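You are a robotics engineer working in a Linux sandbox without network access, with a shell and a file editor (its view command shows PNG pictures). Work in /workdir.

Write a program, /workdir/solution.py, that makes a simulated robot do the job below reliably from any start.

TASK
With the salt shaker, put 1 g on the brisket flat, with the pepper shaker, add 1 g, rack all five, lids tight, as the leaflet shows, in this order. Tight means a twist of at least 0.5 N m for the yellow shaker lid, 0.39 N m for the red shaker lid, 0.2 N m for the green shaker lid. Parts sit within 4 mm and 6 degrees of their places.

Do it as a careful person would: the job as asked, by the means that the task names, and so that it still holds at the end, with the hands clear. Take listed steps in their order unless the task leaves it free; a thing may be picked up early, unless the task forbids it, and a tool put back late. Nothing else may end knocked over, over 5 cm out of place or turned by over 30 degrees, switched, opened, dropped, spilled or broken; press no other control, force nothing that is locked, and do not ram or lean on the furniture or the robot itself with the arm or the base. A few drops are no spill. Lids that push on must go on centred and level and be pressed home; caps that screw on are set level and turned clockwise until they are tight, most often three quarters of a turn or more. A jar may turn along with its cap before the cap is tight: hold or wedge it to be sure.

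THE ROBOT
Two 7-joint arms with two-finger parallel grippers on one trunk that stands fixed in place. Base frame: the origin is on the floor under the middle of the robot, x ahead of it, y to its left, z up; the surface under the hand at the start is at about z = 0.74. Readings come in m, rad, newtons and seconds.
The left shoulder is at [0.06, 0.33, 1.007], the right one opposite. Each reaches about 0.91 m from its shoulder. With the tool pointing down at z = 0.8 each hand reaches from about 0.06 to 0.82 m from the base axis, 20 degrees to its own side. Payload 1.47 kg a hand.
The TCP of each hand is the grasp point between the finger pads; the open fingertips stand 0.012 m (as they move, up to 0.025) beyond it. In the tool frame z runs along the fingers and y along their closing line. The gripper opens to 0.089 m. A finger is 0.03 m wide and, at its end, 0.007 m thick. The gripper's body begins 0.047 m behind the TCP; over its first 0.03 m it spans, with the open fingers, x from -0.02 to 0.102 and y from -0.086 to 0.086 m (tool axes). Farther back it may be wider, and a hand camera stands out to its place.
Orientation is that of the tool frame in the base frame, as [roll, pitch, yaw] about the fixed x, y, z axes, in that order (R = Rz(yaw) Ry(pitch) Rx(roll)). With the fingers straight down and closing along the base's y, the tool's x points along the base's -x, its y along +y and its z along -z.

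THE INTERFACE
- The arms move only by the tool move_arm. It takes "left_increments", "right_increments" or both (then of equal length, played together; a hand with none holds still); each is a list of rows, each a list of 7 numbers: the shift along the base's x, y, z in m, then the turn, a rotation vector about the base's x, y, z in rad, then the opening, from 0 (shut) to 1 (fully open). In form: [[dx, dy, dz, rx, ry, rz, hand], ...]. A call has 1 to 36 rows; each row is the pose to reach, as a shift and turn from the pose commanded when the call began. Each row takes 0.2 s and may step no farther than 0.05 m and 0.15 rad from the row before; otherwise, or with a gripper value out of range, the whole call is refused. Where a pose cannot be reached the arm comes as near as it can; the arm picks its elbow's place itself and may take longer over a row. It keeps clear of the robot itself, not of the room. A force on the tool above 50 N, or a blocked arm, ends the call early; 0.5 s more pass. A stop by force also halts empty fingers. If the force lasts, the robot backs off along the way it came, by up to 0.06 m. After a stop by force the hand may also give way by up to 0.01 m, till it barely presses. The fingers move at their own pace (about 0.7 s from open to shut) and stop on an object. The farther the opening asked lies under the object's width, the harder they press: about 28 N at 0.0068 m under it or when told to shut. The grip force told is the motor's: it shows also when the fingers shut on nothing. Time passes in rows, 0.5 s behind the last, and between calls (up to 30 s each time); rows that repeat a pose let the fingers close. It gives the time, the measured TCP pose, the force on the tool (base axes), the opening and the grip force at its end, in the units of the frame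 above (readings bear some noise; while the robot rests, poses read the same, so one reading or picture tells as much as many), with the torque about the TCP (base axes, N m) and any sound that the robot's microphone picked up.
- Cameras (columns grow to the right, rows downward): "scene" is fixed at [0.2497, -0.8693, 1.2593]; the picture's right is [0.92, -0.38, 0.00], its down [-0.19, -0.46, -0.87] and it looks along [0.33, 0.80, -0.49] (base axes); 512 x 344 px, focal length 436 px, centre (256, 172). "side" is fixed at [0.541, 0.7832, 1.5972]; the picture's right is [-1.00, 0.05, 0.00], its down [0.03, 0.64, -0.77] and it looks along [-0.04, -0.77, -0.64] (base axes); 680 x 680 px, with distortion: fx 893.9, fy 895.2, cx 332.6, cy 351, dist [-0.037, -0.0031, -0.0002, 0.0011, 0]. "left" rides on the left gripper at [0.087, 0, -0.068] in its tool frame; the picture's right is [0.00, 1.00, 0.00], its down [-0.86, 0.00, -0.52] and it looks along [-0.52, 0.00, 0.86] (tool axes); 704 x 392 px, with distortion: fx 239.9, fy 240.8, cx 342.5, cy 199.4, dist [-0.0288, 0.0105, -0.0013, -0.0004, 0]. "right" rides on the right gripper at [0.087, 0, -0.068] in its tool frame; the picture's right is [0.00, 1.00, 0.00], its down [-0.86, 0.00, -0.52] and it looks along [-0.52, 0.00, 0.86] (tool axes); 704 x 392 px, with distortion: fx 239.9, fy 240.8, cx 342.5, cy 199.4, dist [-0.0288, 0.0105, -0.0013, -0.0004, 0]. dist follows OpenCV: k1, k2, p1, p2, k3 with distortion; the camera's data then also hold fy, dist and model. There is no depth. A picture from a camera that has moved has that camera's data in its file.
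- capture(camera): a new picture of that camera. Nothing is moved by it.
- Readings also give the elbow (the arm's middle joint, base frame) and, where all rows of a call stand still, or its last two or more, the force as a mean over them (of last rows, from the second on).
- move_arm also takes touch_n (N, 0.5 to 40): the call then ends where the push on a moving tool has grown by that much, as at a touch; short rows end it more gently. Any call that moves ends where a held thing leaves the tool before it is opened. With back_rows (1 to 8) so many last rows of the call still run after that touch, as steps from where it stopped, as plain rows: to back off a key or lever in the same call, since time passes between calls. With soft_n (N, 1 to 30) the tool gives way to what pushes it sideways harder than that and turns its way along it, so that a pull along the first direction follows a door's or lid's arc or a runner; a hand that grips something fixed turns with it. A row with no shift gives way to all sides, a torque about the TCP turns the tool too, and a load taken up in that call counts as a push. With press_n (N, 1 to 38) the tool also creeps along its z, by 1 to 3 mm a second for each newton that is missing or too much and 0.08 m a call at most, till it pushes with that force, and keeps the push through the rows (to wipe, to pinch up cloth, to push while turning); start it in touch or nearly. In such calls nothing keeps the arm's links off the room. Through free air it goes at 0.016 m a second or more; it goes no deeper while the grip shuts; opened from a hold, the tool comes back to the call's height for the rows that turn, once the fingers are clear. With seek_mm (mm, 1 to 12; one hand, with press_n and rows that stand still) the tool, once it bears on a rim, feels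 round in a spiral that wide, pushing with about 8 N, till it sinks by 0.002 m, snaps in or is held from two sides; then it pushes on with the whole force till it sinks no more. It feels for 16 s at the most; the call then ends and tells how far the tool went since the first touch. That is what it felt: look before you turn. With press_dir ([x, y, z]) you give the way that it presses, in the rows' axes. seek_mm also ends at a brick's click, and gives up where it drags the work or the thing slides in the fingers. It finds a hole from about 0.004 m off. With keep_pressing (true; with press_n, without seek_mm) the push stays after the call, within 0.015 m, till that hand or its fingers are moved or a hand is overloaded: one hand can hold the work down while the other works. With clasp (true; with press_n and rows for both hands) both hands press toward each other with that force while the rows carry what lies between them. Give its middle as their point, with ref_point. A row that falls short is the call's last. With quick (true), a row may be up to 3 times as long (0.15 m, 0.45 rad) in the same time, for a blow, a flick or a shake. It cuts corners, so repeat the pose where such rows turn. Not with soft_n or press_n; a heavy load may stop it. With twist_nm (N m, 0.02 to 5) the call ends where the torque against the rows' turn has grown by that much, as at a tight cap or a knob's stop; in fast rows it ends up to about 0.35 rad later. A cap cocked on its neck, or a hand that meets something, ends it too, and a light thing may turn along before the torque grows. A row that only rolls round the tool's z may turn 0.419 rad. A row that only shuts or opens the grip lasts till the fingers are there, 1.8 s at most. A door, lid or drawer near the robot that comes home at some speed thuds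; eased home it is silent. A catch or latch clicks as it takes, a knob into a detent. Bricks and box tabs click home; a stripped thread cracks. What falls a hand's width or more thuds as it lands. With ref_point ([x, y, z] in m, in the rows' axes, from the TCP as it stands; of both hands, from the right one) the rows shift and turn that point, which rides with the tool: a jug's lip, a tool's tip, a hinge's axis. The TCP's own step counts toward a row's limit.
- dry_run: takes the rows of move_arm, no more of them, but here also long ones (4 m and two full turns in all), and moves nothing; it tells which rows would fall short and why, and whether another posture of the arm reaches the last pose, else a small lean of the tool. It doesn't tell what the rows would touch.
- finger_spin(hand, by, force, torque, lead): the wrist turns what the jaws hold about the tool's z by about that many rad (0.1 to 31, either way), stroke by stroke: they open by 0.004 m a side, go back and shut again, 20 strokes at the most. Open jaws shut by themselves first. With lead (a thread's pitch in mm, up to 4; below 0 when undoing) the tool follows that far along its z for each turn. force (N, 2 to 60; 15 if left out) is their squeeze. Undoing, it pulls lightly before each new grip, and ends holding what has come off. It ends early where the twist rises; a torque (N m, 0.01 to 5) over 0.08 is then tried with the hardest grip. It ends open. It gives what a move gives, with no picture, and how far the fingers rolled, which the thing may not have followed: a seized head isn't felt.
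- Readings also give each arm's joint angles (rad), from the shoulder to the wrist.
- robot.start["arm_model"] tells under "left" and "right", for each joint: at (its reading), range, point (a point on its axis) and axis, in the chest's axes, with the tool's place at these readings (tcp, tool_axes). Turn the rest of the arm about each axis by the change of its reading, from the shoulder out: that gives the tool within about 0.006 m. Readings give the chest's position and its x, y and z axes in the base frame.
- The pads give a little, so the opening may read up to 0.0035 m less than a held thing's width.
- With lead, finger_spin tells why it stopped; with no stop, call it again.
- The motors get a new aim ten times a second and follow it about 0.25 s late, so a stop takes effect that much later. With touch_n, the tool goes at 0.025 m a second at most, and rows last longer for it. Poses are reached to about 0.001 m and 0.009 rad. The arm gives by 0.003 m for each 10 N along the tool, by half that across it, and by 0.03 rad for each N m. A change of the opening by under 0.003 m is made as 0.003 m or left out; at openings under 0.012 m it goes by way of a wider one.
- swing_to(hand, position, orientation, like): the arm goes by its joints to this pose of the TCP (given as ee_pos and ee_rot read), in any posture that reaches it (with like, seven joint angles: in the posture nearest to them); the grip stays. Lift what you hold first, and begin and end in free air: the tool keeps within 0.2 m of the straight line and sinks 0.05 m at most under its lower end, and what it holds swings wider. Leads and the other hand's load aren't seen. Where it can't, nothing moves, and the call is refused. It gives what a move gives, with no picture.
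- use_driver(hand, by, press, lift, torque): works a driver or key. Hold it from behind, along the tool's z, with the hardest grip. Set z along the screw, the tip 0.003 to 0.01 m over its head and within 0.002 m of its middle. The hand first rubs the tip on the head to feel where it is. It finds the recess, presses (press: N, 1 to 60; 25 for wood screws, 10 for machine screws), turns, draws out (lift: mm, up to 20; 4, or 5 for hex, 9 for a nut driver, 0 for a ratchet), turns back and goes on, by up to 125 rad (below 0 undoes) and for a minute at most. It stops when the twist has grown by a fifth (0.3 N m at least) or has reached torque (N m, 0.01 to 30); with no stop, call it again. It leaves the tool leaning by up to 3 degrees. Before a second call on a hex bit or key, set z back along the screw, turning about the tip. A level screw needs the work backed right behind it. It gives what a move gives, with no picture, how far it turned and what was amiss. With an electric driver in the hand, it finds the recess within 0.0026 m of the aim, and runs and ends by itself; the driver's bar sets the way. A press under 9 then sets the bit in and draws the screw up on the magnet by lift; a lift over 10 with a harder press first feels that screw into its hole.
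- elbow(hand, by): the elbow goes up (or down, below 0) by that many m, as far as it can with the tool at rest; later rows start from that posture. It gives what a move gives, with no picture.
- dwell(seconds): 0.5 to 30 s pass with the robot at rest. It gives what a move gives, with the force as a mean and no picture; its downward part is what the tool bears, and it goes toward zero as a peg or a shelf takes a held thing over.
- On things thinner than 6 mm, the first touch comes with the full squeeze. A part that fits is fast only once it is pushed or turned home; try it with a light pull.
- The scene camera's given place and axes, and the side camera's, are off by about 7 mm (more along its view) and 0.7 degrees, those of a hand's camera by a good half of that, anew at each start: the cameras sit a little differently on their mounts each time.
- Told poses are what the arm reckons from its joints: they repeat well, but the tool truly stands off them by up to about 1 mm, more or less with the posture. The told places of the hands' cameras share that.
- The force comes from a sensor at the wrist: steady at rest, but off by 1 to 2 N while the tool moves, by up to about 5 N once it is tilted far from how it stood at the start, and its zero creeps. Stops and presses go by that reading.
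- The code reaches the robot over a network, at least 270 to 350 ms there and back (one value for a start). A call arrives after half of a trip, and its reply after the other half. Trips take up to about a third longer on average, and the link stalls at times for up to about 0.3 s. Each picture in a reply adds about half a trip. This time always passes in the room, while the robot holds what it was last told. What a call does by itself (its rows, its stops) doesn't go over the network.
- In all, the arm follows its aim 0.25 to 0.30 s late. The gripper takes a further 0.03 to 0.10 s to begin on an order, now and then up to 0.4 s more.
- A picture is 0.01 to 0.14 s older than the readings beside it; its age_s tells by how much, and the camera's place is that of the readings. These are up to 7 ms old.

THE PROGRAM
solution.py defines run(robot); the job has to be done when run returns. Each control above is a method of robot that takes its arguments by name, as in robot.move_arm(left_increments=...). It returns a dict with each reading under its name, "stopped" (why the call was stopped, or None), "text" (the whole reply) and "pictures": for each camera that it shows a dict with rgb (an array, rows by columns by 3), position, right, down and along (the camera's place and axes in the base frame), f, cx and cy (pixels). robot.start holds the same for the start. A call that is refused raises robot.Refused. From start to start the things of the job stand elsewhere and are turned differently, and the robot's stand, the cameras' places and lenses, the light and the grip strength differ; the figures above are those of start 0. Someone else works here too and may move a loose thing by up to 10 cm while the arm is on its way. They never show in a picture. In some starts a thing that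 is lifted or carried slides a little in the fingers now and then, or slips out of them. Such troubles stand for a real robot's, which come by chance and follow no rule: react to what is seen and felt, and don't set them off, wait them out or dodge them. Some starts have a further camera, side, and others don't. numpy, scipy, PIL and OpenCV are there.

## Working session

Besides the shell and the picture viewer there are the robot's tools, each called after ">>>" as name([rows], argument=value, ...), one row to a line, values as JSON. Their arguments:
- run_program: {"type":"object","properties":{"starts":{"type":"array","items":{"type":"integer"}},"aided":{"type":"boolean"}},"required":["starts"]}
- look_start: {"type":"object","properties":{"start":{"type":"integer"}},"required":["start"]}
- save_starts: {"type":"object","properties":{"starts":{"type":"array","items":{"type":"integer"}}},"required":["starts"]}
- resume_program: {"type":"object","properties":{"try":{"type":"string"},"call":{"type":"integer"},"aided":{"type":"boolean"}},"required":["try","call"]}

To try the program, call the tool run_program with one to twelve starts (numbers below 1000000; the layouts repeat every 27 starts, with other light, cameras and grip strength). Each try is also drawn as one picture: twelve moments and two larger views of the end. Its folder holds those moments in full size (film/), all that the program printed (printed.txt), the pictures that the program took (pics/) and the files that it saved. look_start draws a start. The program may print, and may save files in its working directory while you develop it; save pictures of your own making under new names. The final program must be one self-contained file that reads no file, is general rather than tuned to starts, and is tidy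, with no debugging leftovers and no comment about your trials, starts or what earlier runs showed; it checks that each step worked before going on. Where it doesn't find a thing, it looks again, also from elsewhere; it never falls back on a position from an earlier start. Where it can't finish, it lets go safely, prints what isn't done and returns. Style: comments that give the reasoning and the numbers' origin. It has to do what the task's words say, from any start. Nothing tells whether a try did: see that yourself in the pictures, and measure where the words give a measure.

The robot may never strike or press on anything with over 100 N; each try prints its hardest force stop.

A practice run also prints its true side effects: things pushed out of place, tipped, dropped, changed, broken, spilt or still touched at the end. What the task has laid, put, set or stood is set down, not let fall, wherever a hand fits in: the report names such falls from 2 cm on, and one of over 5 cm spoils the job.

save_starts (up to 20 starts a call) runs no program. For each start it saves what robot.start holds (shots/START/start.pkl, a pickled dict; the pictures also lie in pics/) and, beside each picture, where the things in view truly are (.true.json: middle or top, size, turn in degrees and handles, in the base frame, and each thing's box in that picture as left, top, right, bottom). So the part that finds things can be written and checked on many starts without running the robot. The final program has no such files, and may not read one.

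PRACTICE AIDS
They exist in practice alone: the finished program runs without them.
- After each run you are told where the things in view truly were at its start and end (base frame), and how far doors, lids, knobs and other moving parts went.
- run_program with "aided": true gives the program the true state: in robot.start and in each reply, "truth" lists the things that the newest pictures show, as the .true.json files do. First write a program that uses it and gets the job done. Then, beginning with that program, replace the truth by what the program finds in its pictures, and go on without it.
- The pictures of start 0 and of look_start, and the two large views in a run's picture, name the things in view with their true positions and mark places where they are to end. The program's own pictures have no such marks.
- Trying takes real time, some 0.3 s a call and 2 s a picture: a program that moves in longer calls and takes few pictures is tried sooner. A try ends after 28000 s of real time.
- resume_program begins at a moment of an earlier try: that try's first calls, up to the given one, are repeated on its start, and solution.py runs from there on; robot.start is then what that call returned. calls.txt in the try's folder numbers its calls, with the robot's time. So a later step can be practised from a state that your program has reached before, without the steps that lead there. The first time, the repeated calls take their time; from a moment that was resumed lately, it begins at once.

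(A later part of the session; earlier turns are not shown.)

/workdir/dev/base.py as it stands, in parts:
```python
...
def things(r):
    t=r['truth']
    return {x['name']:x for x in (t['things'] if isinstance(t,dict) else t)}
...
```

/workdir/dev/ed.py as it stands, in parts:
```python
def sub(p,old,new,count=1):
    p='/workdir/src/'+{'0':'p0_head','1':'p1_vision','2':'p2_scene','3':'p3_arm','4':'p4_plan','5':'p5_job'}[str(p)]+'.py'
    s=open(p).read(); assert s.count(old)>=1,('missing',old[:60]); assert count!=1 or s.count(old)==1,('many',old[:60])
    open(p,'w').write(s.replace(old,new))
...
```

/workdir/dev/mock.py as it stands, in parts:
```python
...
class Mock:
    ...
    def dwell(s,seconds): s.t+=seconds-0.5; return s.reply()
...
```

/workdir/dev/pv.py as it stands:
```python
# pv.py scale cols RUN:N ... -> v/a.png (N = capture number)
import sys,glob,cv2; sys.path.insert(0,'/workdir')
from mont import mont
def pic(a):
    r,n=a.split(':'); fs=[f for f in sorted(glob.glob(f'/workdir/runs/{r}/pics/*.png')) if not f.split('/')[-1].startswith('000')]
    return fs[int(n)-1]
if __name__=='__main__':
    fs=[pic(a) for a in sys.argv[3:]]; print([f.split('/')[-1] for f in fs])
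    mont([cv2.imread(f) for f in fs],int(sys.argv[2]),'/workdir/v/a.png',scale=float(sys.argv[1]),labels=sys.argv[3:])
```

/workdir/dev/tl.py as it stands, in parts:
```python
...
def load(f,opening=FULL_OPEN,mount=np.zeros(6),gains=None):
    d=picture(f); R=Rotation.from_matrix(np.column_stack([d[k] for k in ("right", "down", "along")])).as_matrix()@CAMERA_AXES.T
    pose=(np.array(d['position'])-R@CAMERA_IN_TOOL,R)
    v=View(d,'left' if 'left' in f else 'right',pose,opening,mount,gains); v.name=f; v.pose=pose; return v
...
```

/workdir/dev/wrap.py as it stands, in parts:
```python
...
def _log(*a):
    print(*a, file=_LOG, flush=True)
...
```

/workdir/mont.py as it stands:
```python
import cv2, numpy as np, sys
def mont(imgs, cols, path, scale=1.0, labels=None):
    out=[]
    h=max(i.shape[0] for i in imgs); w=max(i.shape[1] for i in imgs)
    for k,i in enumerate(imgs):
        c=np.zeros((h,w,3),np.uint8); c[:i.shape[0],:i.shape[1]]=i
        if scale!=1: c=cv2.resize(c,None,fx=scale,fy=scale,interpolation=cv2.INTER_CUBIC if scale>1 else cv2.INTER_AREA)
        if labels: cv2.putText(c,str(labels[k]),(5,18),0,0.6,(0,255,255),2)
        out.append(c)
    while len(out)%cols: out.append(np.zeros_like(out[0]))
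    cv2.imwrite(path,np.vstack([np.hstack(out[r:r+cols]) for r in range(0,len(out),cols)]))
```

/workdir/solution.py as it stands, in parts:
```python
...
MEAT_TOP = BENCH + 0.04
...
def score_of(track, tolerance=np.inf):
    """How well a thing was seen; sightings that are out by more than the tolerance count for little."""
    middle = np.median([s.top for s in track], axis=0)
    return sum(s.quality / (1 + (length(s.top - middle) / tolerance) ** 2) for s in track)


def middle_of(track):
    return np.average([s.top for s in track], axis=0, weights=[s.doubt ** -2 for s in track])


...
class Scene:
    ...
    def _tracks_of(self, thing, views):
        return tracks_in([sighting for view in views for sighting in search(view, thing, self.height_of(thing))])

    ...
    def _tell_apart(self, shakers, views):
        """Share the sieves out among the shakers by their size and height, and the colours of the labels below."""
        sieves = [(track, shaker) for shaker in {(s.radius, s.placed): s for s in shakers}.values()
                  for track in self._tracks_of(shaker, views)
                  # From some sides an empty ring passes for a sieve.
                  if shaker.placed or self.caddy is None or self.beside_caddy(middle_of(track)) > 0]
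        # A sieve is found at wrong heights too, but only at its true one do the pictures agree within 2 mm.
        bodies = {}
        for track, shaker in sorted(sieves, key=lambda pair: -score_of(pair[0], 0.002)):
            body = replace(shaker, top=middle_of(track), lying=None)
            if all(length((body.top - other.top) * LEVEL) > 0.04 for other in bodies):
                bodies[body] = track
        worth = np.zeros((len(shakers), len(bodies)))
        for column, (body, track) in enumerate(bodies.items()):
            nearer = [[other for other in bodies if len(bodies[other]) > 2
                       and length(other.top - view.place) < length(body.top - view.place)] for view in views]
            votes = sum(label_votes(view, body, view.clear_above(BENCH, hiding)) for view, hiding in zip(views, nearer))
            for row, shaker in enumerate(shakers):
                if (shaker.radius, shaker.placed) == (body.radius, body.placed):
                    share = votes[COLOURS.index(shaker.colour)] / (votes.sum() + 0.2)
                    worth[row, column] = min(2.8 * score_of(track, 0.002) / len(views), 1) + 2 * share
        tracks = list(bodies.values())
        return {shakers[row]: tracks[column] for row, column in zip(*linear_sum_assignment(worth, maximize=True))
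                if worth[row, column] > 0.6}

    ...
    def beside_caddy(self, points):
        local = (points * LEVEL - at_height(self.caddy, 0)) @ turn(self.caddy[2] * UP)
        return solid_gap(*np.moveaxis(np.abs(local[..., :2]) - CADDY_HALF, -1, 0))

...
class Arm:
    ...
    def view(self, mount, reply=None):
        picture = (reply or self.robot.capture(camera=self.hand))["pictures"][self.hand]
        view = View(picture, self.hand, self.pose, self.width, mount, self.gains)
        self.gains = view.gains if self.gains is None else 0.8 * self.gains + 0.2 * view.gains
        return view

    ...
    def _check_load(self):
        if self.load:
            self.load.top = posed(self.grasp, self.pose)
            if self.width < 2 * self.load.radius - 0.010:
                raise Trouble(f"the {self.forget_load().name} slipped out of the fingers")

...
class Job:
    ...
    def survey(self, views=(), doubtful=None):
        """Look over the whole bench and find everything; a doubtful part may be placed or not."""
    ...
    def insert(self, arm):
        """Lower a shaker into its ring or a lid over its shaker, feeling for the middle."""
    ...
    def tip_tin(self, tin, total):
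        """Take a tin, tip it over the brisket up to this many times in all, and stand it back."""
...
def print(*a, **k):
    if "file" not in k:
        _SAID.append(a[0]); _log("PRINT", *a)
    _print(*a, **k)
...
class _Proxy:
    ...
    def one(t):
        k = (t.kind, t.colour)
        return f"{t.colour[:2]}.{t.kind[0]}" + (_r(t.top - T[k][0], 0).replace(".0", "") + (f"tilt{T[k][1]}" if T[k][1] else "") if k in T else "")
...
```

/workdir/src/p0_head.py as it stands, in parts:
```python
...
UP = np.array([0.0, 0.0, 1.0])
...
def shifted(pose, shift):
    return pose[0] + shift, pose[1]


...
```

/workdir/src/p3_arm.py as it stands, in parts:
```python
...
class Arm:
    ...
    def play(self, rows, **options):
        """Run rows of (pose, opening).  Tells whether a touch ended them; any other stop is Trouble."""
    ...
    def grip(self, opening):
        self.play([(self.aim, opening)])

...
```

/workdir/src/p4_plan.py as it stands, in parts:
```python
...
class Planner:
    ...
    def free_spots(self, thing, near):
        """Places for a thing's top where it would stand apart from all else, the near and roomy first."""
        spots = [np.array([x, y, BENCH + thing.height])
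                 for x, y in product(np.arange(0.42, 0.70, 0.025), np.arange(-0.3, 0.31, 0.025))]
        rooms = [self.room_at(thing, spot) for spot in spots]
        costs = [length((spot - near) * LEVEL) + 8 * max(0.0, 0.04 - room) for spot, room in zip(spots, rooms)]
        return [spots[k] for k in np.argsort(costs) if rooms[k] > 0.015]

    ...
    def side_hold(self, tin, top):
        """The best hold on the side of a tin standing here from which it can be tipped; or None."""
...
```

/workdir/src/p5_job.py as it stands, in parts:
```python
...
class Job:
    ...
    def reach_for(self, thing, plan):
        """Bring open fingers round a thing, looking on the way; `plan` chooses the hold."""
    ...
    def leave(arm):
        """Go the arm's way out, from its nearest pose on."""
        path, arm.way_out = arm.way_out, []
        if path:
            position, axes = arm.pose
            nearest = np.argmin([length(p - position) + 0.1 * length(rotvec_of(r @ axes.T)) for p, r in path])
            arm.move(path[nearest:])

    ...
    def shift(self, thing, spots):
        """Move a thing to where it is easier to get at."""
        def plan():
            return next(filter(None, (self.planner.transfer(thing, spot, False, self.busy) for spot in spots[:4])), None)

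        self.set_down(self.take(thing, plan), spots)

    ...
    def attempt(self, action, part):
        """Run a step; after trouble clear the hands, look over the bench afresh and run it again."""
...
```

```bash
cd /workdir; sed -n '/^> take garlic/,$p' runs/032_start275/log.txt | cut -c1-220 | sed -n '8,60p'
```

```text
  42 move r n4 t88.8 p[494.4,119.7,876.4] F[0.1,-0.3,0.1] M[0.05,0.02,0.01] w57.9    
  43 capture right #14
  look  wh.l[0,-1,1] wh.r[0,-1,-0] ye.s[-0,-2,-0]  cpu 0.2
  44 move r n11 t92.6 p[494.9,119.5,829.1] F[0.3,-0.2,0.4] M[0.03,0.05,0.0] w57.9 {'touch_n': 4}   
< reach_for Hold(right lean 0 az 46 ret 0.0 cost 0.00) cpu 4.8
  45 move r n1 t94.5 p[494.9,119.6,829.5] F[0.2,-0.3,0.2] M[0.07,0.03,0.0] w43.2    
  46 move r n7 t96.9 p[495.5,119.2,965.5] F[0.4,-0.2,-0.2] M[0.04,0.05,0.01] w43.2    
  47 capture right #15
  look  ye.l[-0,-0,0] bl.l[-1,-1,1] wh.l[-0,-0,1] gr.r[-0,-1,0] re.r[-1,-1,0] ye.r[-1,-0,-0] bl.r[-0,1,0] wh.r[-0,-1,-0] wh.s[0,-2,0] | load ye.s[-0,-1,-0] dgrasp[0.3,0.2,-0.0] cpu 0.3
< take right cpu 5.1
  48 move r n5 t99.4 p[495.1,119.0,932.6] F[0.7,-0.2,0.0] M[0.05,0.06,-0.02] w43.2   ['right hand out of reach, approached as far as the arm can: row 3 (row 3: the arm is stretched; short by 0.013 m and 0.122 rad)'] 
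PRINT T the right arm stopped: out of reach
> take pepper shaker _ t99
> reach_for pepper shaker _ t99
< transfer Hold(right lean 0 az 49 ret 0.0 cost 0.12) cpu 4.9
  49 swin r n0 t107.0 p[489.2,-39.7,964.7] F[-0.4,-0.3,0.1] M[0.06,-0.05,0.0] w43.2    q[0.61,0.16,-0.01,1.85,0.0,1.13,-0.26]
  50 move r n2 t108.3 p[489.3,-39.2,965.0] F[0.1,-0.5,0.4] M[0.09,0.02,0.0] w88.8    
  51 capture right #16
  look  gr.r[-0,-1,0] re.r[-0,-1,0] bl.r[-0,-0,0] wh.r[-0,-1,-0] re.s[-1,-1,0] wh.s[0,-1,0] | load ye.s[-0,-0,41] dgrasp[0.0,0.0,0.0] cpu 0.2
! reach_for: the pepper shaker is not where it was
PRINT T the pepper shaker is not where it was
PRINT Trouble: test
> clear_hands t108
> set_down right _ t108
< placing (Hold(right lean -0 az 43 ret 0.0 cost 0.08),_) cpu 0.3
  53 move r n4 t111.6 p[469.8,50.2,965.6] F[0.2,-0.3,0.1] M[0.05,0.02,0.0] w88.8    
  54 capture right #17
  look  wh.l[-0,-0,1] gr.r[0,-0,0] re.r[-0,-0,0] bl.r[-0,0,0] wh.r[-0,-0,-0] wh.s[0,-1,0] | load ye.s[-20,89,41] dgrasp[0.0,0.0,0.0] cpu 0.4
  55 move r n4 t114.2 p[469.4,50.0,876.8] F[0.1,-0.2,0.4] M[0.03,0.0,0.0] w88.8    
  56 move r n15 t118.2 p[470.5,49.8,807.8] F[0.2,-0.8,0.4] M[0.12,0.02,0.0] w88.8 {'touch_n': 3}   
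  57 move r n7 t120.5 p[469.8,50.2,965.2] F[0.2,-0.6,0.3] M[0.11,0.02,0.0] w88.8    
< placing (Hold(right lean -0 az 45 ret 0.0 cost 0.04),_) cpu 0.2
  59 move r n3 t122.6 p[418.8,25.0,964.7] F[0.1,-0.4,0.3] M[0.06,0.0,0.0] w88.8    
  60 capture right #18
  look  bl.r[-0,0,0] wh.s[0,-1,0] | load ye.s[-71,64,40] dgrasp[0.0,0.0,0.0] cpu 0.5
  61 move r n4 t125.5 p[420.2,25.6,877.1] F[0.5,-0.2,0.8] M[0.03,0.07,-0.01] w88.8    
  62 move r n15 t129.4 p[420.2,25.2,807.4] F[0.1,-0.4,0.6] M[0.06,0.01,0.01] w88.8 {'touch_n': 3}   
  63 move r n7 t131.7 p[419.4,24.7,965.2] F[0.4,-0.4,0.1] M[0.07,0.05,0.01] w88.8    
< placing (Hold(right lean -0 az 45 ret 0.0 cost 0.00),_) cpu 0.2
  65 move r n2 t133.6 p[445.0,50.6,964.8] F[0.2,-0.6,0.1] M[0.09,0.02,0.0] w88.8    
  66 capture right #19
  look  wh.l[-0,-0,1] bl.r[-0,0,0] wh.r[-0,-1,-0] wh.s[0,-2,0] | load ye.s[-54,99,40] dgrasp[0.0,0.0,0.0] cpu 0.4
  67 move r n4 t136.2 p[445.0,49.8,877.2] F[0.3,-0.3,0.1] M[0.05,0.04,0.01] w88.8    
  68 move r n15 t140.2 p[444.8,50.0,807.3] F[0.3,-1.0,0.3] M[0.16,0.03,0.01] w88.8 {'touch_n': 3}   
  69 move r n7 t142.5 p[445.2,50.4,966.0] F[0.5,-0.7,0.4] M[0.12,0.08,0.01] w88.8    
< placing (Hold(right lean -0 az 41 ret 0.0 cost 0.00),_) cpu 0.2
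  71 move r n3 t144.6 p[494.4,49.5,963.9] F[0.1,-0.3,0.8] M[0.04,0.01,0.01] w88.8    
  72 capture right #20
  look  wh.l[-0,-1,1] gr.r[0,-1,0] re.r[-0,-1,0] bl.r[-0,-0,0] wh.r[-0,-1,-0] wh.s[0,-2,0] | load ye.s[-4,97,39] dgrasp[0.0,0.0,0.0] cpu 0.3
  73 move r n4 t147.2 p[494.3,50.3,877.9] F[0.0,-0.1,0.4] M[0.02,-0.02,0.0] w88.8    
  74 move r n16 t151.3 p[495.0,50.5,807.2] F[0.2,-0.7,0.5] M[0.12,0.01,0.01] w88.8 {'touch_n': 3}   
  75 move r n7 t153.6 p[495.0,49.6,965.1] F[0.1,-0.6,0.3] M[0.08,0.01,0.01] w88.8    
< placing (Hold(right lean -0 az 30 ret 0.0 cost 0.04),_) cpu 0.2
```

```bash
cd /workdir; ls dev; ls runs/031_start270; cat dev/m_dose5.py; grep -il -E "spil" -r dev runs/*/printed.txt runs/*/*.txt 2>/dev/null | head; for f in dev/m_dose*.py; do echo $f; head -c 300 $f | head -4; done
```

```text
allmock.sh
base.py
e1.py
e2.py
e3.py
e4.py
e5.py
e6.py
e7.py
ed.py
g1.py
k1.py
lg.sh
lib5.py
m_dose.py
m_dose2.py
m_dose3.py
m_dose4.py
m_dose5.py
m_drop.py
m_keys.py
m_lay.py
m_topple.py
mock.py
mounts.pkl
pv.py
stat.py
t_9.py
t_bl.py
t_br.py
t_cal.py
t_chk.py
t_cnt.py
t_cnt2.py
t_d.py
t_fs.py
t_h.py
t_ik.py
t_land.py
t_ld.py
t_ld2.py
t_ld3.py
t_ly.py
t_ly2.py
t_m1.py
t_mc.py
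t_meat.py
t_meat2.py
t_meat3.py
t_meat4.py
t_ms.py
t_ov.py
t_p.py
t_rt.py
t_sc.py
t_sh.py
t_sh2.py
t_sh3.py
t_sp.py
t_st.py
t_sv.py
t_sv2.py
t_ta.py
t_ta2.py
t_tip.py
t_tone.py
t_vis.py
t_w.py
tb.py
tl.py
vis0.py
wrap.py
calls.txt
film
film.png
log.txt
pics
printed.txt
solution.py
state.txt
_SALT = [(0.682, -0.221), (0.728, -0.114), (0.693, -0.052), (0.677, -0.083), (0.677, -0.163), (0.698, -0.11)]
_PEPPER = [(0.699, -0.162), (0.694, -0.107), (0.661, -0.199), (0.69, -0.164), (0.691, -0.169), (0.69, -0.114)]
def _main(job):
    job.survey([arm.view(job.scene.mounts[arm.hand], job.robot.start) for arm in job.arms])
    sc, pl, robot = job.scene, job.planner, job.robot
    T0 = _time.time()
    near = lambda l: min(length(sc.caddy[:2] - p) for p in l)
    colour = "white" if near(_SALT) < near(_PEPPER) else "black"
    tin = sc.things["shaker", colour]; arm = job.arms[1]
    _log("DOSE colour", colour)
    def ready():
        if not pl.side_hold(tin, tin.top):
            job.shift(tin, [s for s in pl.free_spots(tin, tin.top)[:30] if pl.side_hold(tin, s)])
    def weigh(n):
        ready()
        hold = job.reach_for(tin, lambda: pl.side_hold(tin, tin.top))
        low = arm.aim; out = []
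        def mean():
            return robot.dwell(seconds=1.5)[arm.hand + "_mean force"][2]
        for k in range(n):
            arm.play([(low, 0.06), (low, 0.0)] + [(shifted(low, 0.005 * UP), 0.0)] * 4)
            f1 = mean()
            arm.grip(0.06)
            out.append(mean() - f1)
        _log("DOSE weights", np.round(out, 3).tolist(), "median", round(np.median(out), 4), "wall", int(_time.time() - T0))
        job.leave(arm)
    def closeups():
        for k, (lean, dx, dz) in enumerate([(31, -0.015, 0.15), (0, 0.045, 0.105)]):
            axes = tool_axes(0.0, lean * DEG)
            pose = (sc.meat + (dx, 0, dz) - axes @ np.array([0.087, 0, -0.068]), axes)
            if not k:
                job.travel(arm, (at_height(pose[0], 0.97), axes))
            else:
                arm.move([shifted(pose, 0.04 * UP)])
            arm.move([pose], FULL_OPEN); arm.move([pose]); arm.view(sc.mounts[arm.hand]); _log("DOSE closeup", _PICS[0])
            arm.move([shifted(arm.pose, (0.04 if not k else 0.15) * UP)])
    def shake(n):
        ready()
        job.take(tin, lambda: pl.side_hold(tin, tin.top)); place = tin.stood
        plans = pl.seasonings(arm, tin, arm.grasp, arm.lean, arm.pose)
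        path, poses = next((plan for plan in plans if arm.can_follow(plan[0] + plan[1][::3])), (None, None))
        arm.move(path)
        for _ in range(n):
            arm.way_out = poses[::-1]
            arm.play([(pose, 0.0) for pose in poses + poses[-1:]])
            job.leave(arm)
        _log("DOSE shaken", n, "wall", int(_time.time() - T0))
        job.set_down(arm, [place] + pl.free_spots(tin, place))
    job.attempt(partial(weigh, 20), None)
    closeups()
    for n in (1, 3, 14) if colour == "white" else (1, 6, 25):
        job.attempt(partial(shake, n), None); closeups()
    job.attempt(partial(weigh, 28), None)
dev/m_dose.py
def _main(job):
    job.survey([arm.view(job.scene.mounts[arm.hand], job.robot.start) for arm in job.arms])
    sc, pl, robot = job.scene, job.planner, job.robot
    T0 = _time.time()
dev/m_dose2.py
_WHICH = {(0.682, -0.221): 'white', (0.699, -0.162): 'black', (0.728, -0.114): 'white', (0.694, -0.107): 'black', (0.693, -0.052): 'white', (0.661, -0.199): 'black', (0.69, -0.114): 'white', (0.69, -0.164): 'black', (0.677, -0.083): 'white', (0.677, -0.163): 'black', (0.698, -0.11): 'white', (0.691,dev/m_dose3.py
_WHICH = {(0.728, -0.114): 'white', (0.69, -0.114): 'black', (0.69, -0.164): 'black', (0.677, -0.083): 'white'}
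def _main(job):
    job.survey([arm.view(job.scene.mounts[arm.hand], job.robot.start) for arm in job.arms])
    sc, pl, robot = job.scene, job.planner, job.robot
dev/m_dose4.py
def _main(job):
    job.survey([arm.view(job.scene.mounts[arm.hand], job.robot.start) for arm in job.arms])
    sc, pl, robot = job.scene, job.planner, job.robot
    T0 = _time.time()
dev/m_dose5.py
_SALT = [(0.682, -0.221), (0.728, -0.114), (0.693, -0.052), (0.677, -0.083), (0.677, -0.163), (0.698, -0.11)]
_PEPPER = [(0.699, -0.162), (0.694, -0.107), (0.661, -0.199), (0.69, -0.164), (0.691, -0.169), (0.69, -0.114)]
def _main(job):
    job.survey([arm.view(job.scene.mounts[arm.hand], job.robot.
```

```bash
cd /workdir; cat dev/ed.py build.sh; python3 - <<'EOF'
import sys; sys.path.insert(0,'dev')
from ed import *
sub(2,'''                  for track in self._tracks_of(shaker, views)
                  # From some sides an empty ring passes for a sieve.
                  if shaker.placed or self.caddy is None or self.beside_caddy(middle_of(track)) > 0]
        # A sieve is found at wrong heights too, but only at its true one do the pictures agree within 2 mm.
        bodies = {}
''','''                  for track in self._tracks_of(shaker, views)
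                  # Sieves and empty rings are found at wrong heights too, but there the pictures
                  # disagree by more than 2 mm, and all their sightings count for less than a good one.
                  if score_of(track, 0.002) > 0.7
                  and (shaker.placed or self.caddy is None or self.beside_caddy(middle_of(track)) > 0)]
        bodies = {}
''')
sub(3,'''if self.width < 2 * self.load.radius - 0.010:''','''if abs(self.width - 2 * self.load.radius) > 0.010:''')
EOF
cat > dev/m_spill.py <<'EOF'
def _main(job):
    job.survey([arm.view(job.scene.mounts[arm.hand], job.robot.start) for arm in job.arms])
    sc = job.scene
    colour = "white" if sc.caddy[0] > 0.685 else "black"
    sc.meat = np.array([0.42, -0.30, MEAT_TOP])
    job.meat_stays = lambda arm: True
    tin = sc.things["shaker", colour]
    def go():
        while job.tipped[colour] < 5:
            job.tip_tin(tin, 5)
    go()
    print("tipped", colour, job.tipped[colour])
EOF
./build.sh full; cp solution.py v/sol_full.py; ./build.sh dev/m_spill.py; tail -3 solution.py; grep -n "solution" dev/tl.py
```

```text
def sub(p,old,new,count=1):
    p='/workdir/src/'+{'0':'p0_head','1':'p1_vision','2':'p2_scene','3':'p3_arm','4':'p4_plan','5':'p5_job'}[str(p)]+'.py'
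    s=open(p).read(); assert s.count(old)>=1,('missing',old[:60]); assert count!=1 or s.count(old)==1,('many',old[:60])
    open(p,'w').write(s.replace(old,new))
def cut(p,a,b,new):
    p='/workdir/src/'+{'0':'p0_head','1':'p1_vision','2':'p2_scene','3':'p3_arm','4':'p4_plan','5':'p5_job'}[str(p)]+'.py'
    s=open(p).read(); assert s.count(a)==1,('a',s.count(a),a); i=s.index(a); j=s.index(b,i) if b else len(s)
    open(p,'w').write(s[:i]+new+s[j:])
#!/bin/bash
# usage: build.sh final | full | noseason | survey | FILE
cd /workdir
cat src/p*.py > solution.py
[ "$1" = final ] && exit
echo '_TRACED = [n for n in "survey reach_for take set_down take_for_seat line_up insert leave_seated season tip_tin look_at_meat meat_stays rack press_lid screw_lid run_down tighten check_rack clear_hands stand_up lay_round take_lying make_room shift".split() if n in Job.__dict__]' >> solution.py
cat dev/wrap.py >> solution.py
case $1 in
full) echo 'def _main(job): job.run()' >> solution.py;;
noseason) printf 'def _main(job):\n    job.season = lambda colour: None\n    job.run()\n' >> solution.py;;
survey) printf 'def _main(job):\n    job.survey([arm.view(job.scene.mounts[arm.hand], job.robot.start) for arm in job.arms])\n' >> solution.py;;
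*) cat $1 >> solution.py;;
esac
python3 -m py_compile solution.py
            job.tip_tin(tin, 5)
    go()
    print("tipped", colour, job.tipped[colour])
```

```bash
cd /workdir; head -12 dev/tl.py; ls runs | cut -c1-3 | uniq -c | tr '\n' ' '; (OMP_NUM_THREADS=1 nohup python3 dev/t_sv.py '031_*' '030_*' '027_*' > v/sv_a.txt 2>&1 &) ; (OMP_NUM_THREADS=1 nohup python3 dev/t_sv.py '032_*' '029_*' '028_*' '026_*' > v/sv_b.txt 2>&1 &) ; sleep 1
```

```text
import sys,json,glob,time,os,pickle
sys.path.insert(0,'/workdir'); os.chdir('/workdir')
for f in sorted(glob.glob('src/p*.py')): exec(compile(open(f).read(),f,'exec'))
from lay import truth
from mont import mont
np.set_printoptions(precision=4,suppress=True,linewidth=180)
CAMERA_IN_TOOL = np.array([0.087, 0.0, -0.068])
CAMERA_AXES = np.array([[0.0, -0.8555, -0.5178], [1.0, 0.0, 0.0], [0.0, -0.5178, 0.8555]])
def picture(f):
    d=json.load(open(f[:-4]+'.json')); d['rgb']=cv2.imread(f)[...,::-1].copy(); return d
def load(f,opening=FULL_OPEN,mount=np.zeros(6),gains=None):
    d=picture(f); R=Rotation.from_matrix(np.column_stack([d[k] for k in ("right", "down", "along")])).as_matrix()@CAMERA_AXES.T
      1 003       1 004       1 005       1 006       1 007       1 008       1 009       4 010       1 011       1 012       1 013       7 015       1 016       1 017       1 018       1 019       8 020       1 021       4 022      12 023       8 024       6 025      12 026      12 027       4 028      12 029      12 030      12 031      12 032 
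```

>>> run_program(starts=[270,273,277], aided=true)

```text
start 270: the program ran to its end; ended at 187 s after 81 calls; force stops 0; side effects: none; picture: runs/033_start270/film.png
truly, at the start (base frame, m): salt shaker middle [0.45, -0.261, 0.787], turned 135.0 degrees; brisket flat middle [0.555, -0.491, 0.761]; pepper shaker middle [0.537, -0.258, 0.787], turned 74.0 degrees; spice caddy middle [0.681, -0.221, 0.757], turned -99.0 degrees; garlic shaker middle [0.472, -0.127, 0.79], turned -164.0 degrees; paprika shaker middle [0.669, -0.034, 0.79], turned 176.0 degrees; thyme shaker middle [0.631, 0.137, 0.79], turned 157.0 degrees; white shaker lid middle [0.462, -0.021, 0.748], turned -75.0 degrees; black shaker lid middle [0.554, 0.075, 0.748], turned -86.0 degrees; yellow shaker lid middle [0.772, 0.111, 0.748], turned -88.0 degrees; red shaker lid middle [0.698, 0.058, 0.748], turned -106.0 degrees; green shaker lid middle [0.743, -0.02, 0.748], turned -89.0 degrees; small sheet pan middle [0.563, -0.491, 0.749], turned -99.0 degrees; leaflet middle [0.896, -0.25, 0.873], turned -90.0 degrees; zucchini slice middle [0.599, 0.63, 0.76], turned 7.0 degrees; skewer pan middle [0.613, 0.48, 0.752], turned -90.0 degrees
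truly, at the end (base frame, m): salt shaker middle [0.45, -0.261, 0.787], turned 135.0 degrees; brisket flat middle [0.555, -0.491, 0.761]; pepper shaker middle [0.537, -0.258, 0.787], turned 69.0 degrees; spice caddy middle [0.681, -0.221, 0.757], turned -99.0 degrees; garlic shaker middle [0.472, -0.127, 0.79], turned -164.0 degrees; paprika shaker middle [0.669, -0.034, 0.79], turned 176.0 degrees; thyme shaker middle [0.631, 0.137, 0.79], turned 157.0 degrees; white shaker lid middle [0.462, -0.021, 0.748], turned -75.0 degrees; black shaker lid middle [0.554, 0.075, 0.748], turned -86.0 degrees; yellow shaker lid middle [0.772, 0.111, 0.748], turned -88.0 degrees; red shaker lid middle [0.698, 0.058, 0.748], turned -106.0 degrees; green shaker lid middle [0.743, -0.02, 0.748], turned -89.0 degrees; small sheet pan middle [0.563, -0.491, 0.749], turned -99.0 degrees; leaflet middle [0.896, -0.25, 0.873], turned -90.0 degrees; zucchini slice middle [0.599, 0.63, 0.76], turned 7.0 degrees; skewer pan middle [0.613, 0.48, 0.752], turned -90.0 degrees
tipped black 5

start 273: the program ran to its end; ended at 191 s after 81 calls; force stops 0; side effects: none; picture: runs/033_start273/film.png
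truly, at the start (base frame, m): salt shaker middle [0.449, 0.012, 0.787], turned 1.0 degrees; brisket flat middle [0.62, -0.307, 0.761]; pepper shaker middle [0.428, -0.185, 0.787], turned -95.0 degrees; spice caddy middle [0.655, -0.045, 0.757], turned -74.0 degrees; garlic shaker middle [0.607, 0.332, 0.79], turned 116.0 degrees; paprika shaker middle [0.38, 0.081, 0.79], turned -81.0 degrees; thyme shaker middle [0.815, 0.251, 0.79], turned 119.0 degrees; white shaker lid middle [0.476, 0.207, 0.748], turned -67.0 degrees; black shaker lid middle [0.561, 0.135, 0.748], turned -96.0 degrees; yellow shaker lid middle [0.732, 0.211, 0.748], turned -104.0 degrees; red shaker lid middle [0.637, 0.167, 0.748], turned -99.0 degrees; green shaker lid middle [0.762, 0.134, 0.748], turned -93.0 degrees; small sheet pan middle [0.628, -0.306, 0.749], turned -91.0 degrees; skewer crown middle [0.615, 0.43, 0.757], turned -90.0 degrees; steel skewer middle [0.715, 0.356, 0.818], turned -90.0 degrees
truly, at the end (base frame, m): salt shaker middle [0.449, 0.012, 0.787], turned 1.0 degrees; brisket flat middle [0.62, -0.307, 0.761]; pepper shaker middle [0.429, -0.185, 0.787], turned -87.0 degrees; spice caddy middle [0.655, -0.045, 0.757], turned -74.0 degrees; garlic shaker middle [0.607, 0.332, 0.79], turned 116.0 degrees; paprika shaker middle [0.38, 0.081, 0.79], turned -81.0 degrees; thyme shaker middle [0.815, 0.251, 0.79], turned 119.0 degrees; white shaker lid middle [0.476, 0.207, 0.748], turned -67.0 degrees; black shaker lid middle [0.561, 0.135, 0.748], turned -96.0 degrees; yellow shaker lid middle [0.732, 0.211, 0.748], turned -104.0 degrees; red shaker lid middle [0.637, 0.167, 0.748], turned -99.0 degrees; green shaker lid middle [0.762, 0.134, 0.748], turned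 -93.0 degrees; small sheet pan middle [0.628, -0.306, 0.749], turned -91.0 degrees; skewer crown middle [0.615, 0.43, 0.757], turned -90.0 degrees; skewer pan middle [0.613, 0.63, 0.752], turned -90.0 degrees; zucchini slice middle [0.598, 0.78, 0.76], turned 7.0 degrees
tipped black 5

start 277: the program ran to its end; ended at 190 s after 81 calls; force stops 0; side effects: none; picture: runs/033_start277/film.png
truly, at the start (base frame, m): salt shaker middle [0.455, -0.312, 0.787], turned 156.0 degrees; brisket flat middle [0.631, -0.501, 0.761]; pepper shaker middle [0.375, -0.176, 0.787], turned -2.0 degrees; spice caddy middle [0.677, -0.228, 0.757], turned -91.0 degrees; garlic shaker middle [0.747, 0.137, 0.79], turned -106.0 degrees; paprika shaker middle [0.47, -0.085, 0.79], turned 107.0 degrees; thyme shaker middle [0.548, -0.098, 0.79], turned -53.0 degrees; white shaker lid middle [0.486, 0.007, 0.748], turned -79.0 degrees; black shaker lid middle [0.567, 0.012, 0.748], turned -105.0 degrees; yellow shaker lid middle [0.773, 0.061, 0.748], turned -75.0 degrees; red shaker lid middle [0.701, 0.028, 0.748], turned -97.0 degrees; green shaker lid middle [0.77, -0.022, 0.748], turned -90.0 degrees; small sheet pan middle [0.639, -0.5, 0.749], turned -88.0 degrees; skewer crown middle [0.616, 0.28, 0.757], turned -90.0 degrees; steel skewer middle [0.715, 0.206, 0.818], turned -90.0 degrees; steel skewer middle [0.715, 0.268, 0.818], turned -90.0 degrees
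truly, at the end (base frame, m): salt shaker middle [0.455, -0.312, 0.787], turned 156.0 degrees; brisket flat middle [0.631, -0.501, 0.761]; pepper shaker middle [0.376, -0.178, 0.787], turned -4.0 degrees; spice caddy middle [0.677, -0.228, 0.757], turned -91.0 degrees; garlic shaker middle [0.747, 0.137, 0.79], turned -106.0 degrees; paprika shaker middle [0.47, -0.085, 0.79], turned 107.0 degrees; thyme shaker middle [0.548, -0.098, 0.79], turned -53.0 degrees; white shaker lid middle [0.486, 0.007, 0.748], turned -79.0 degrees; black shaker lid middle [0.567, 0.012, 0.748], turned -105.0 degrees; yellow shaker lid middle [0.773, 0.061, 0.748], turned -75.0 degrees; red shaker lid middle [0.701, 0.028, 0.748], turned -97.0 degrees; green shaker lid middle [0.77, -0.022, 0.748], turned -90.0 degrees; skewer pan middle [0.613, 0.48, 0.752], turned -90.0 degrees; white prep board middle [0.635, 0.705, 0.744], turned -90.0 degrees
tipped black 5
```

```bash
cd /workdir; ls runs/033_start270/film; cat v/sv_a.txt v/sv_b.txt | awk '{print}' | grep -v "\[\] maxerr [0-2]\.[0-9] [a-z0-9/. ]*$" | cut -c1-200; cat v/sv_a.txt v/sv_b.txt | wc -l; cat v/sv_a.txt v/sv_b.txt | grep -o '/[0-9.]*' | tr -d / | sort -n | head -5 | tr '\n' ' '; pgrep -f t_sv
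```

```text
00_0s.png
01_14s.png
02_28s.png
03_47s.png
04_60s.png
05_83s.png
06_97s.png
07_114s.png
08_130s.png
09_155s.png
10_174s.png
11_187s.png
031_start287 16 ['salt shaker'] maxerr 1.5 gr6/5.6 re7/6.7 ye6/5.6 bl6/5.6 
031_start287 40 ['salt shaker'] maxerr 1.4 gr6/5.8 re7/6.7 ye6/5.5 bl6/5.7 
032_start271 18 ['pepper shaker'] maxerr 1.4 gr5/3.6 re9/7.6 ye6/4.7 wh9/8.1 
032_start272 19 ['thyme shaker'] maxerr 1.6 re5/4.0 ye10/9.0 bl4/3.8 wh9/8.1 
032_start274 19 ['garlic shaker'] maxerr 1.6 gr4/3.5 re4/2.9 bl4/3.3 wh10/9.0 
032_start276 19 ['garlic shaker'] maxerr 2.2 gr7/6.4 re7/5.7 bl5/3.9 wh5/4.2 
032_start278 19 ['garlic shaker', 'salt shaker'] maxerr 1.1 gr5/3.6 re6/4.7 bl7/5.4 
032_start280 19 ['garlic shaker'] maxerr 1.5 gr7/5.9 re6/5.7 bl7/6.3 wh5/3.7 
032_start287 19 ['garlic shaker'] maxerr 1.1 gr6/5.8 re8/7.3 bl6/4.7 wh9/8.1 
032_start292 19 ['garlic shaker', 'pepper shaker'] maxerr 0.8 gr6/5.3 re6/5.5 wh9/8.1 
032_start292 45 ['pepper shaker'] maxerr 0.7 gr6/5.1 re6/5.5 ye4/3.7 wh8/7.5 
029_start124 37 ['salt shaker'] maxerr 1.9 gr5/3.7 re8/6.1 ye7/5.8 bl3/2.5 
029_start124 62 ['salt shaker'] maxerr 1.9 gr4/3.5 re8/6.4 ye7/5.9 bl3/2.7 
103
1.7 1.9 2.0 2.0 2.3 11312
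```

View /workdir/runs/033_start270/film.png

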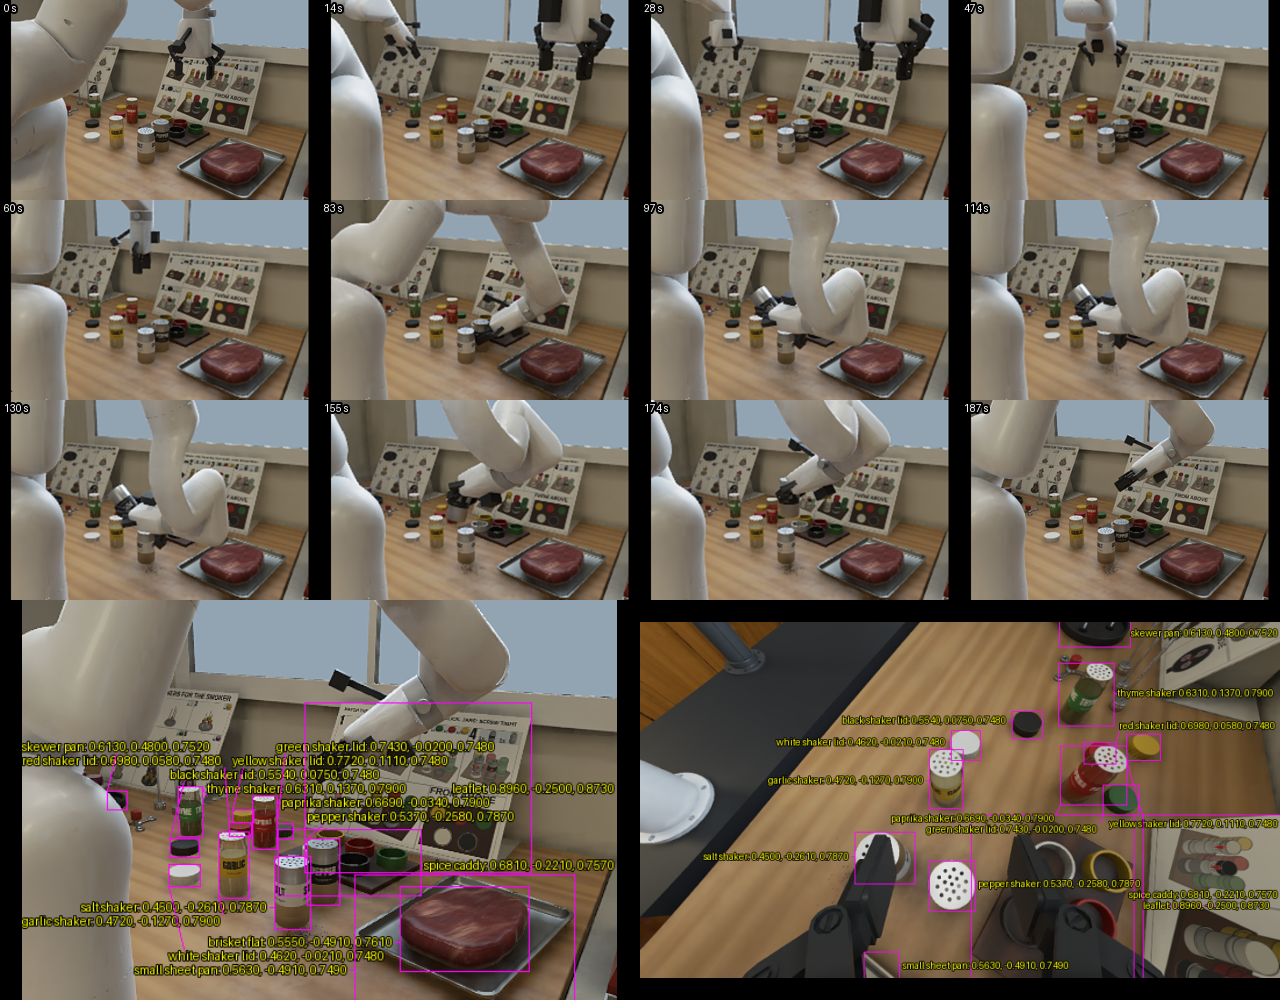

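```bash
cd /workdir; grep -l "DOSE" runs/*/log.txt | cut -d/ -f2 | cut -c1-3 | uniq -c; for f in runs/030_*/log.txt; do grep -h "DOSE" $f | grep -E "colour|wall" | sed -e 's/\[.*\]//' | tr '\n' ' ' | sed 's/DOSE //g'; grep END $f; done
```

```text
     12 027
      4 028
     12 029
     12 030
colour black weights  median 1.09 wall 237 shaken 1 wall 317 shaken 6 wall 864 shaken 25 wall 2806 shaken 25 wall 6736 END t 1985.7
colour white weights  median 1.825 wall 225 shaken 1 wall 301 shaken 3 wall 480 shaken 14 wall 1483 weights  median 1.785 wall 2211 END t 952.6
colour black weights  median 1.125 wall 220 shaken 1 wall 301 shaken 6 wall 651 shaken 25 wall 2822 weights  median 1.02 wall 3725 END t 1212.8
colour white weights  median 1.82 wall 275 shaken 1 wall 354 shaken 3 wall 545 shaken 14 wall 1584 weights  median 1.78 wall 2297 END t 1024.1
colour black weights  median 1.09 wall 218 shaken 1 wall 295 shaken 6 wall 649 shaken 25 wall 2840 weights  median 1.03 wall 3776 END t 1214.1
colour white weights  median 1.795 wall 296 shaken 1 wall 370 shaken 3 wall 541 shaken 14 wall 1539 weights  median 1.79 wall 2246 END t 992.4
colour black weights  median 1.09 wall 311 shaken 1 wall 393 shaken 6 wall 776 shaken 25 wall 2977 weights  median 1.025 wall 4026 END t 1291.1
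colour black weights  median 1.09 wall 232 shaken 1 wall 431 shaken 6 wall 776 shaken 25 wall 2930 weights  median 1.03 wall 3791 END t 1270.3
colour white weights  median 1.77 wall 239 shaken 1 wall 313 shaken 3 wall 491 shaken 14 wall 1465 weights  median 1.76 wall 2205 END t 963.2
colour white weights  median 1.84 wall 231 shaken 1 wall 304 shaken 3 wall 472 shaken 14 wall 1421 weights  median 1.76 wall 2140 END t 958.4
colour white weights  median 1.85 wall 214 shaken 1 wall 295 shaken 3 wall 484 shaken 14 wall 1526 weights  median 1.79 wall 2244 END t 966.5
colour black weights  median 1.09 wall 313 shaken 1 wall 396 shaken 6 wall 787 shaken 25 wall 2881 weights  median 1.025 wall 3773 END t 1244.8
```

```bash
cd /workdir; cat > dev/m_dose6.py <<'EOF'
def _main(job):
    T0 = _time.time()
    job.survey([arm.view(job.scene.mounts[arm.hand], job.robot.start) for arm in job.arms])
    sc, pl, robot = job.scene, job.planner, job.robot
    tin = sc.things["shaker", "white"]; arm = job.arms[1]
    bench = int(abs(sc.caddy[0]) * 1e5) % 3 == 0
    meat = sc.meat
    job.meat_stays = lambda arm: True
    def ready():
        if not pl.side_hold(tin, tin.top):
            job.shift(tin, [s for s in pl.free_spots(tin, tin.top)[:30] if pl.side_hold(tin, s)])
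    def weigh(n):
        ready()
        hold = job.reach_for(tin, lambda: pl.side_hold(tin, tin.top))
        low = arm.aim; out = []
        def mean():
            return robot.dwell(seconds=1.5)[arm.hand + "_mean force"][2]
        for k in range(n):
            if _time.time() - T0 > 4300:
                break
            arm.play([(low, 0.06), (low, 0.0)] + [(shifted(low, 0.005 * UP), 0.0)] * 4)
            f1 = mean()
            arm.grip(0.06)
            out.append(mean() - f1)
        _log("DOSE weights", np.round(out, 3).tolist(), "median", round(np.median(out), 4), "wall", int(_time.time() - T0))
        job.leave(arm)
    def shake():
        while job.tipped["white"] < 30 and _time.time() - T0 < 3000:
            sc.meat = np.array([0.42, -0.30, MEAT_TOP]) if bench else meat
            try:
                job.tip_tin(tin, min(job.tipped["white"] + 5, 30))
            finally:
                sc.meat = meat
        _log("DOSE shaken", job.tipped["white"], "wall", int(_time.time() - T0))
    job.attempt(partial(weigh, 26), None)
    job.attempt(shake, None)
    job.attempt(partial(weigh, 34), None)
    print("salt tipped", job.tipped["white"], "on the bench" if bench else "on the meat")
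EOF
./build.sh dev/m_dose6.py; pgrep -f t_sv
```

```text
(no output)
```

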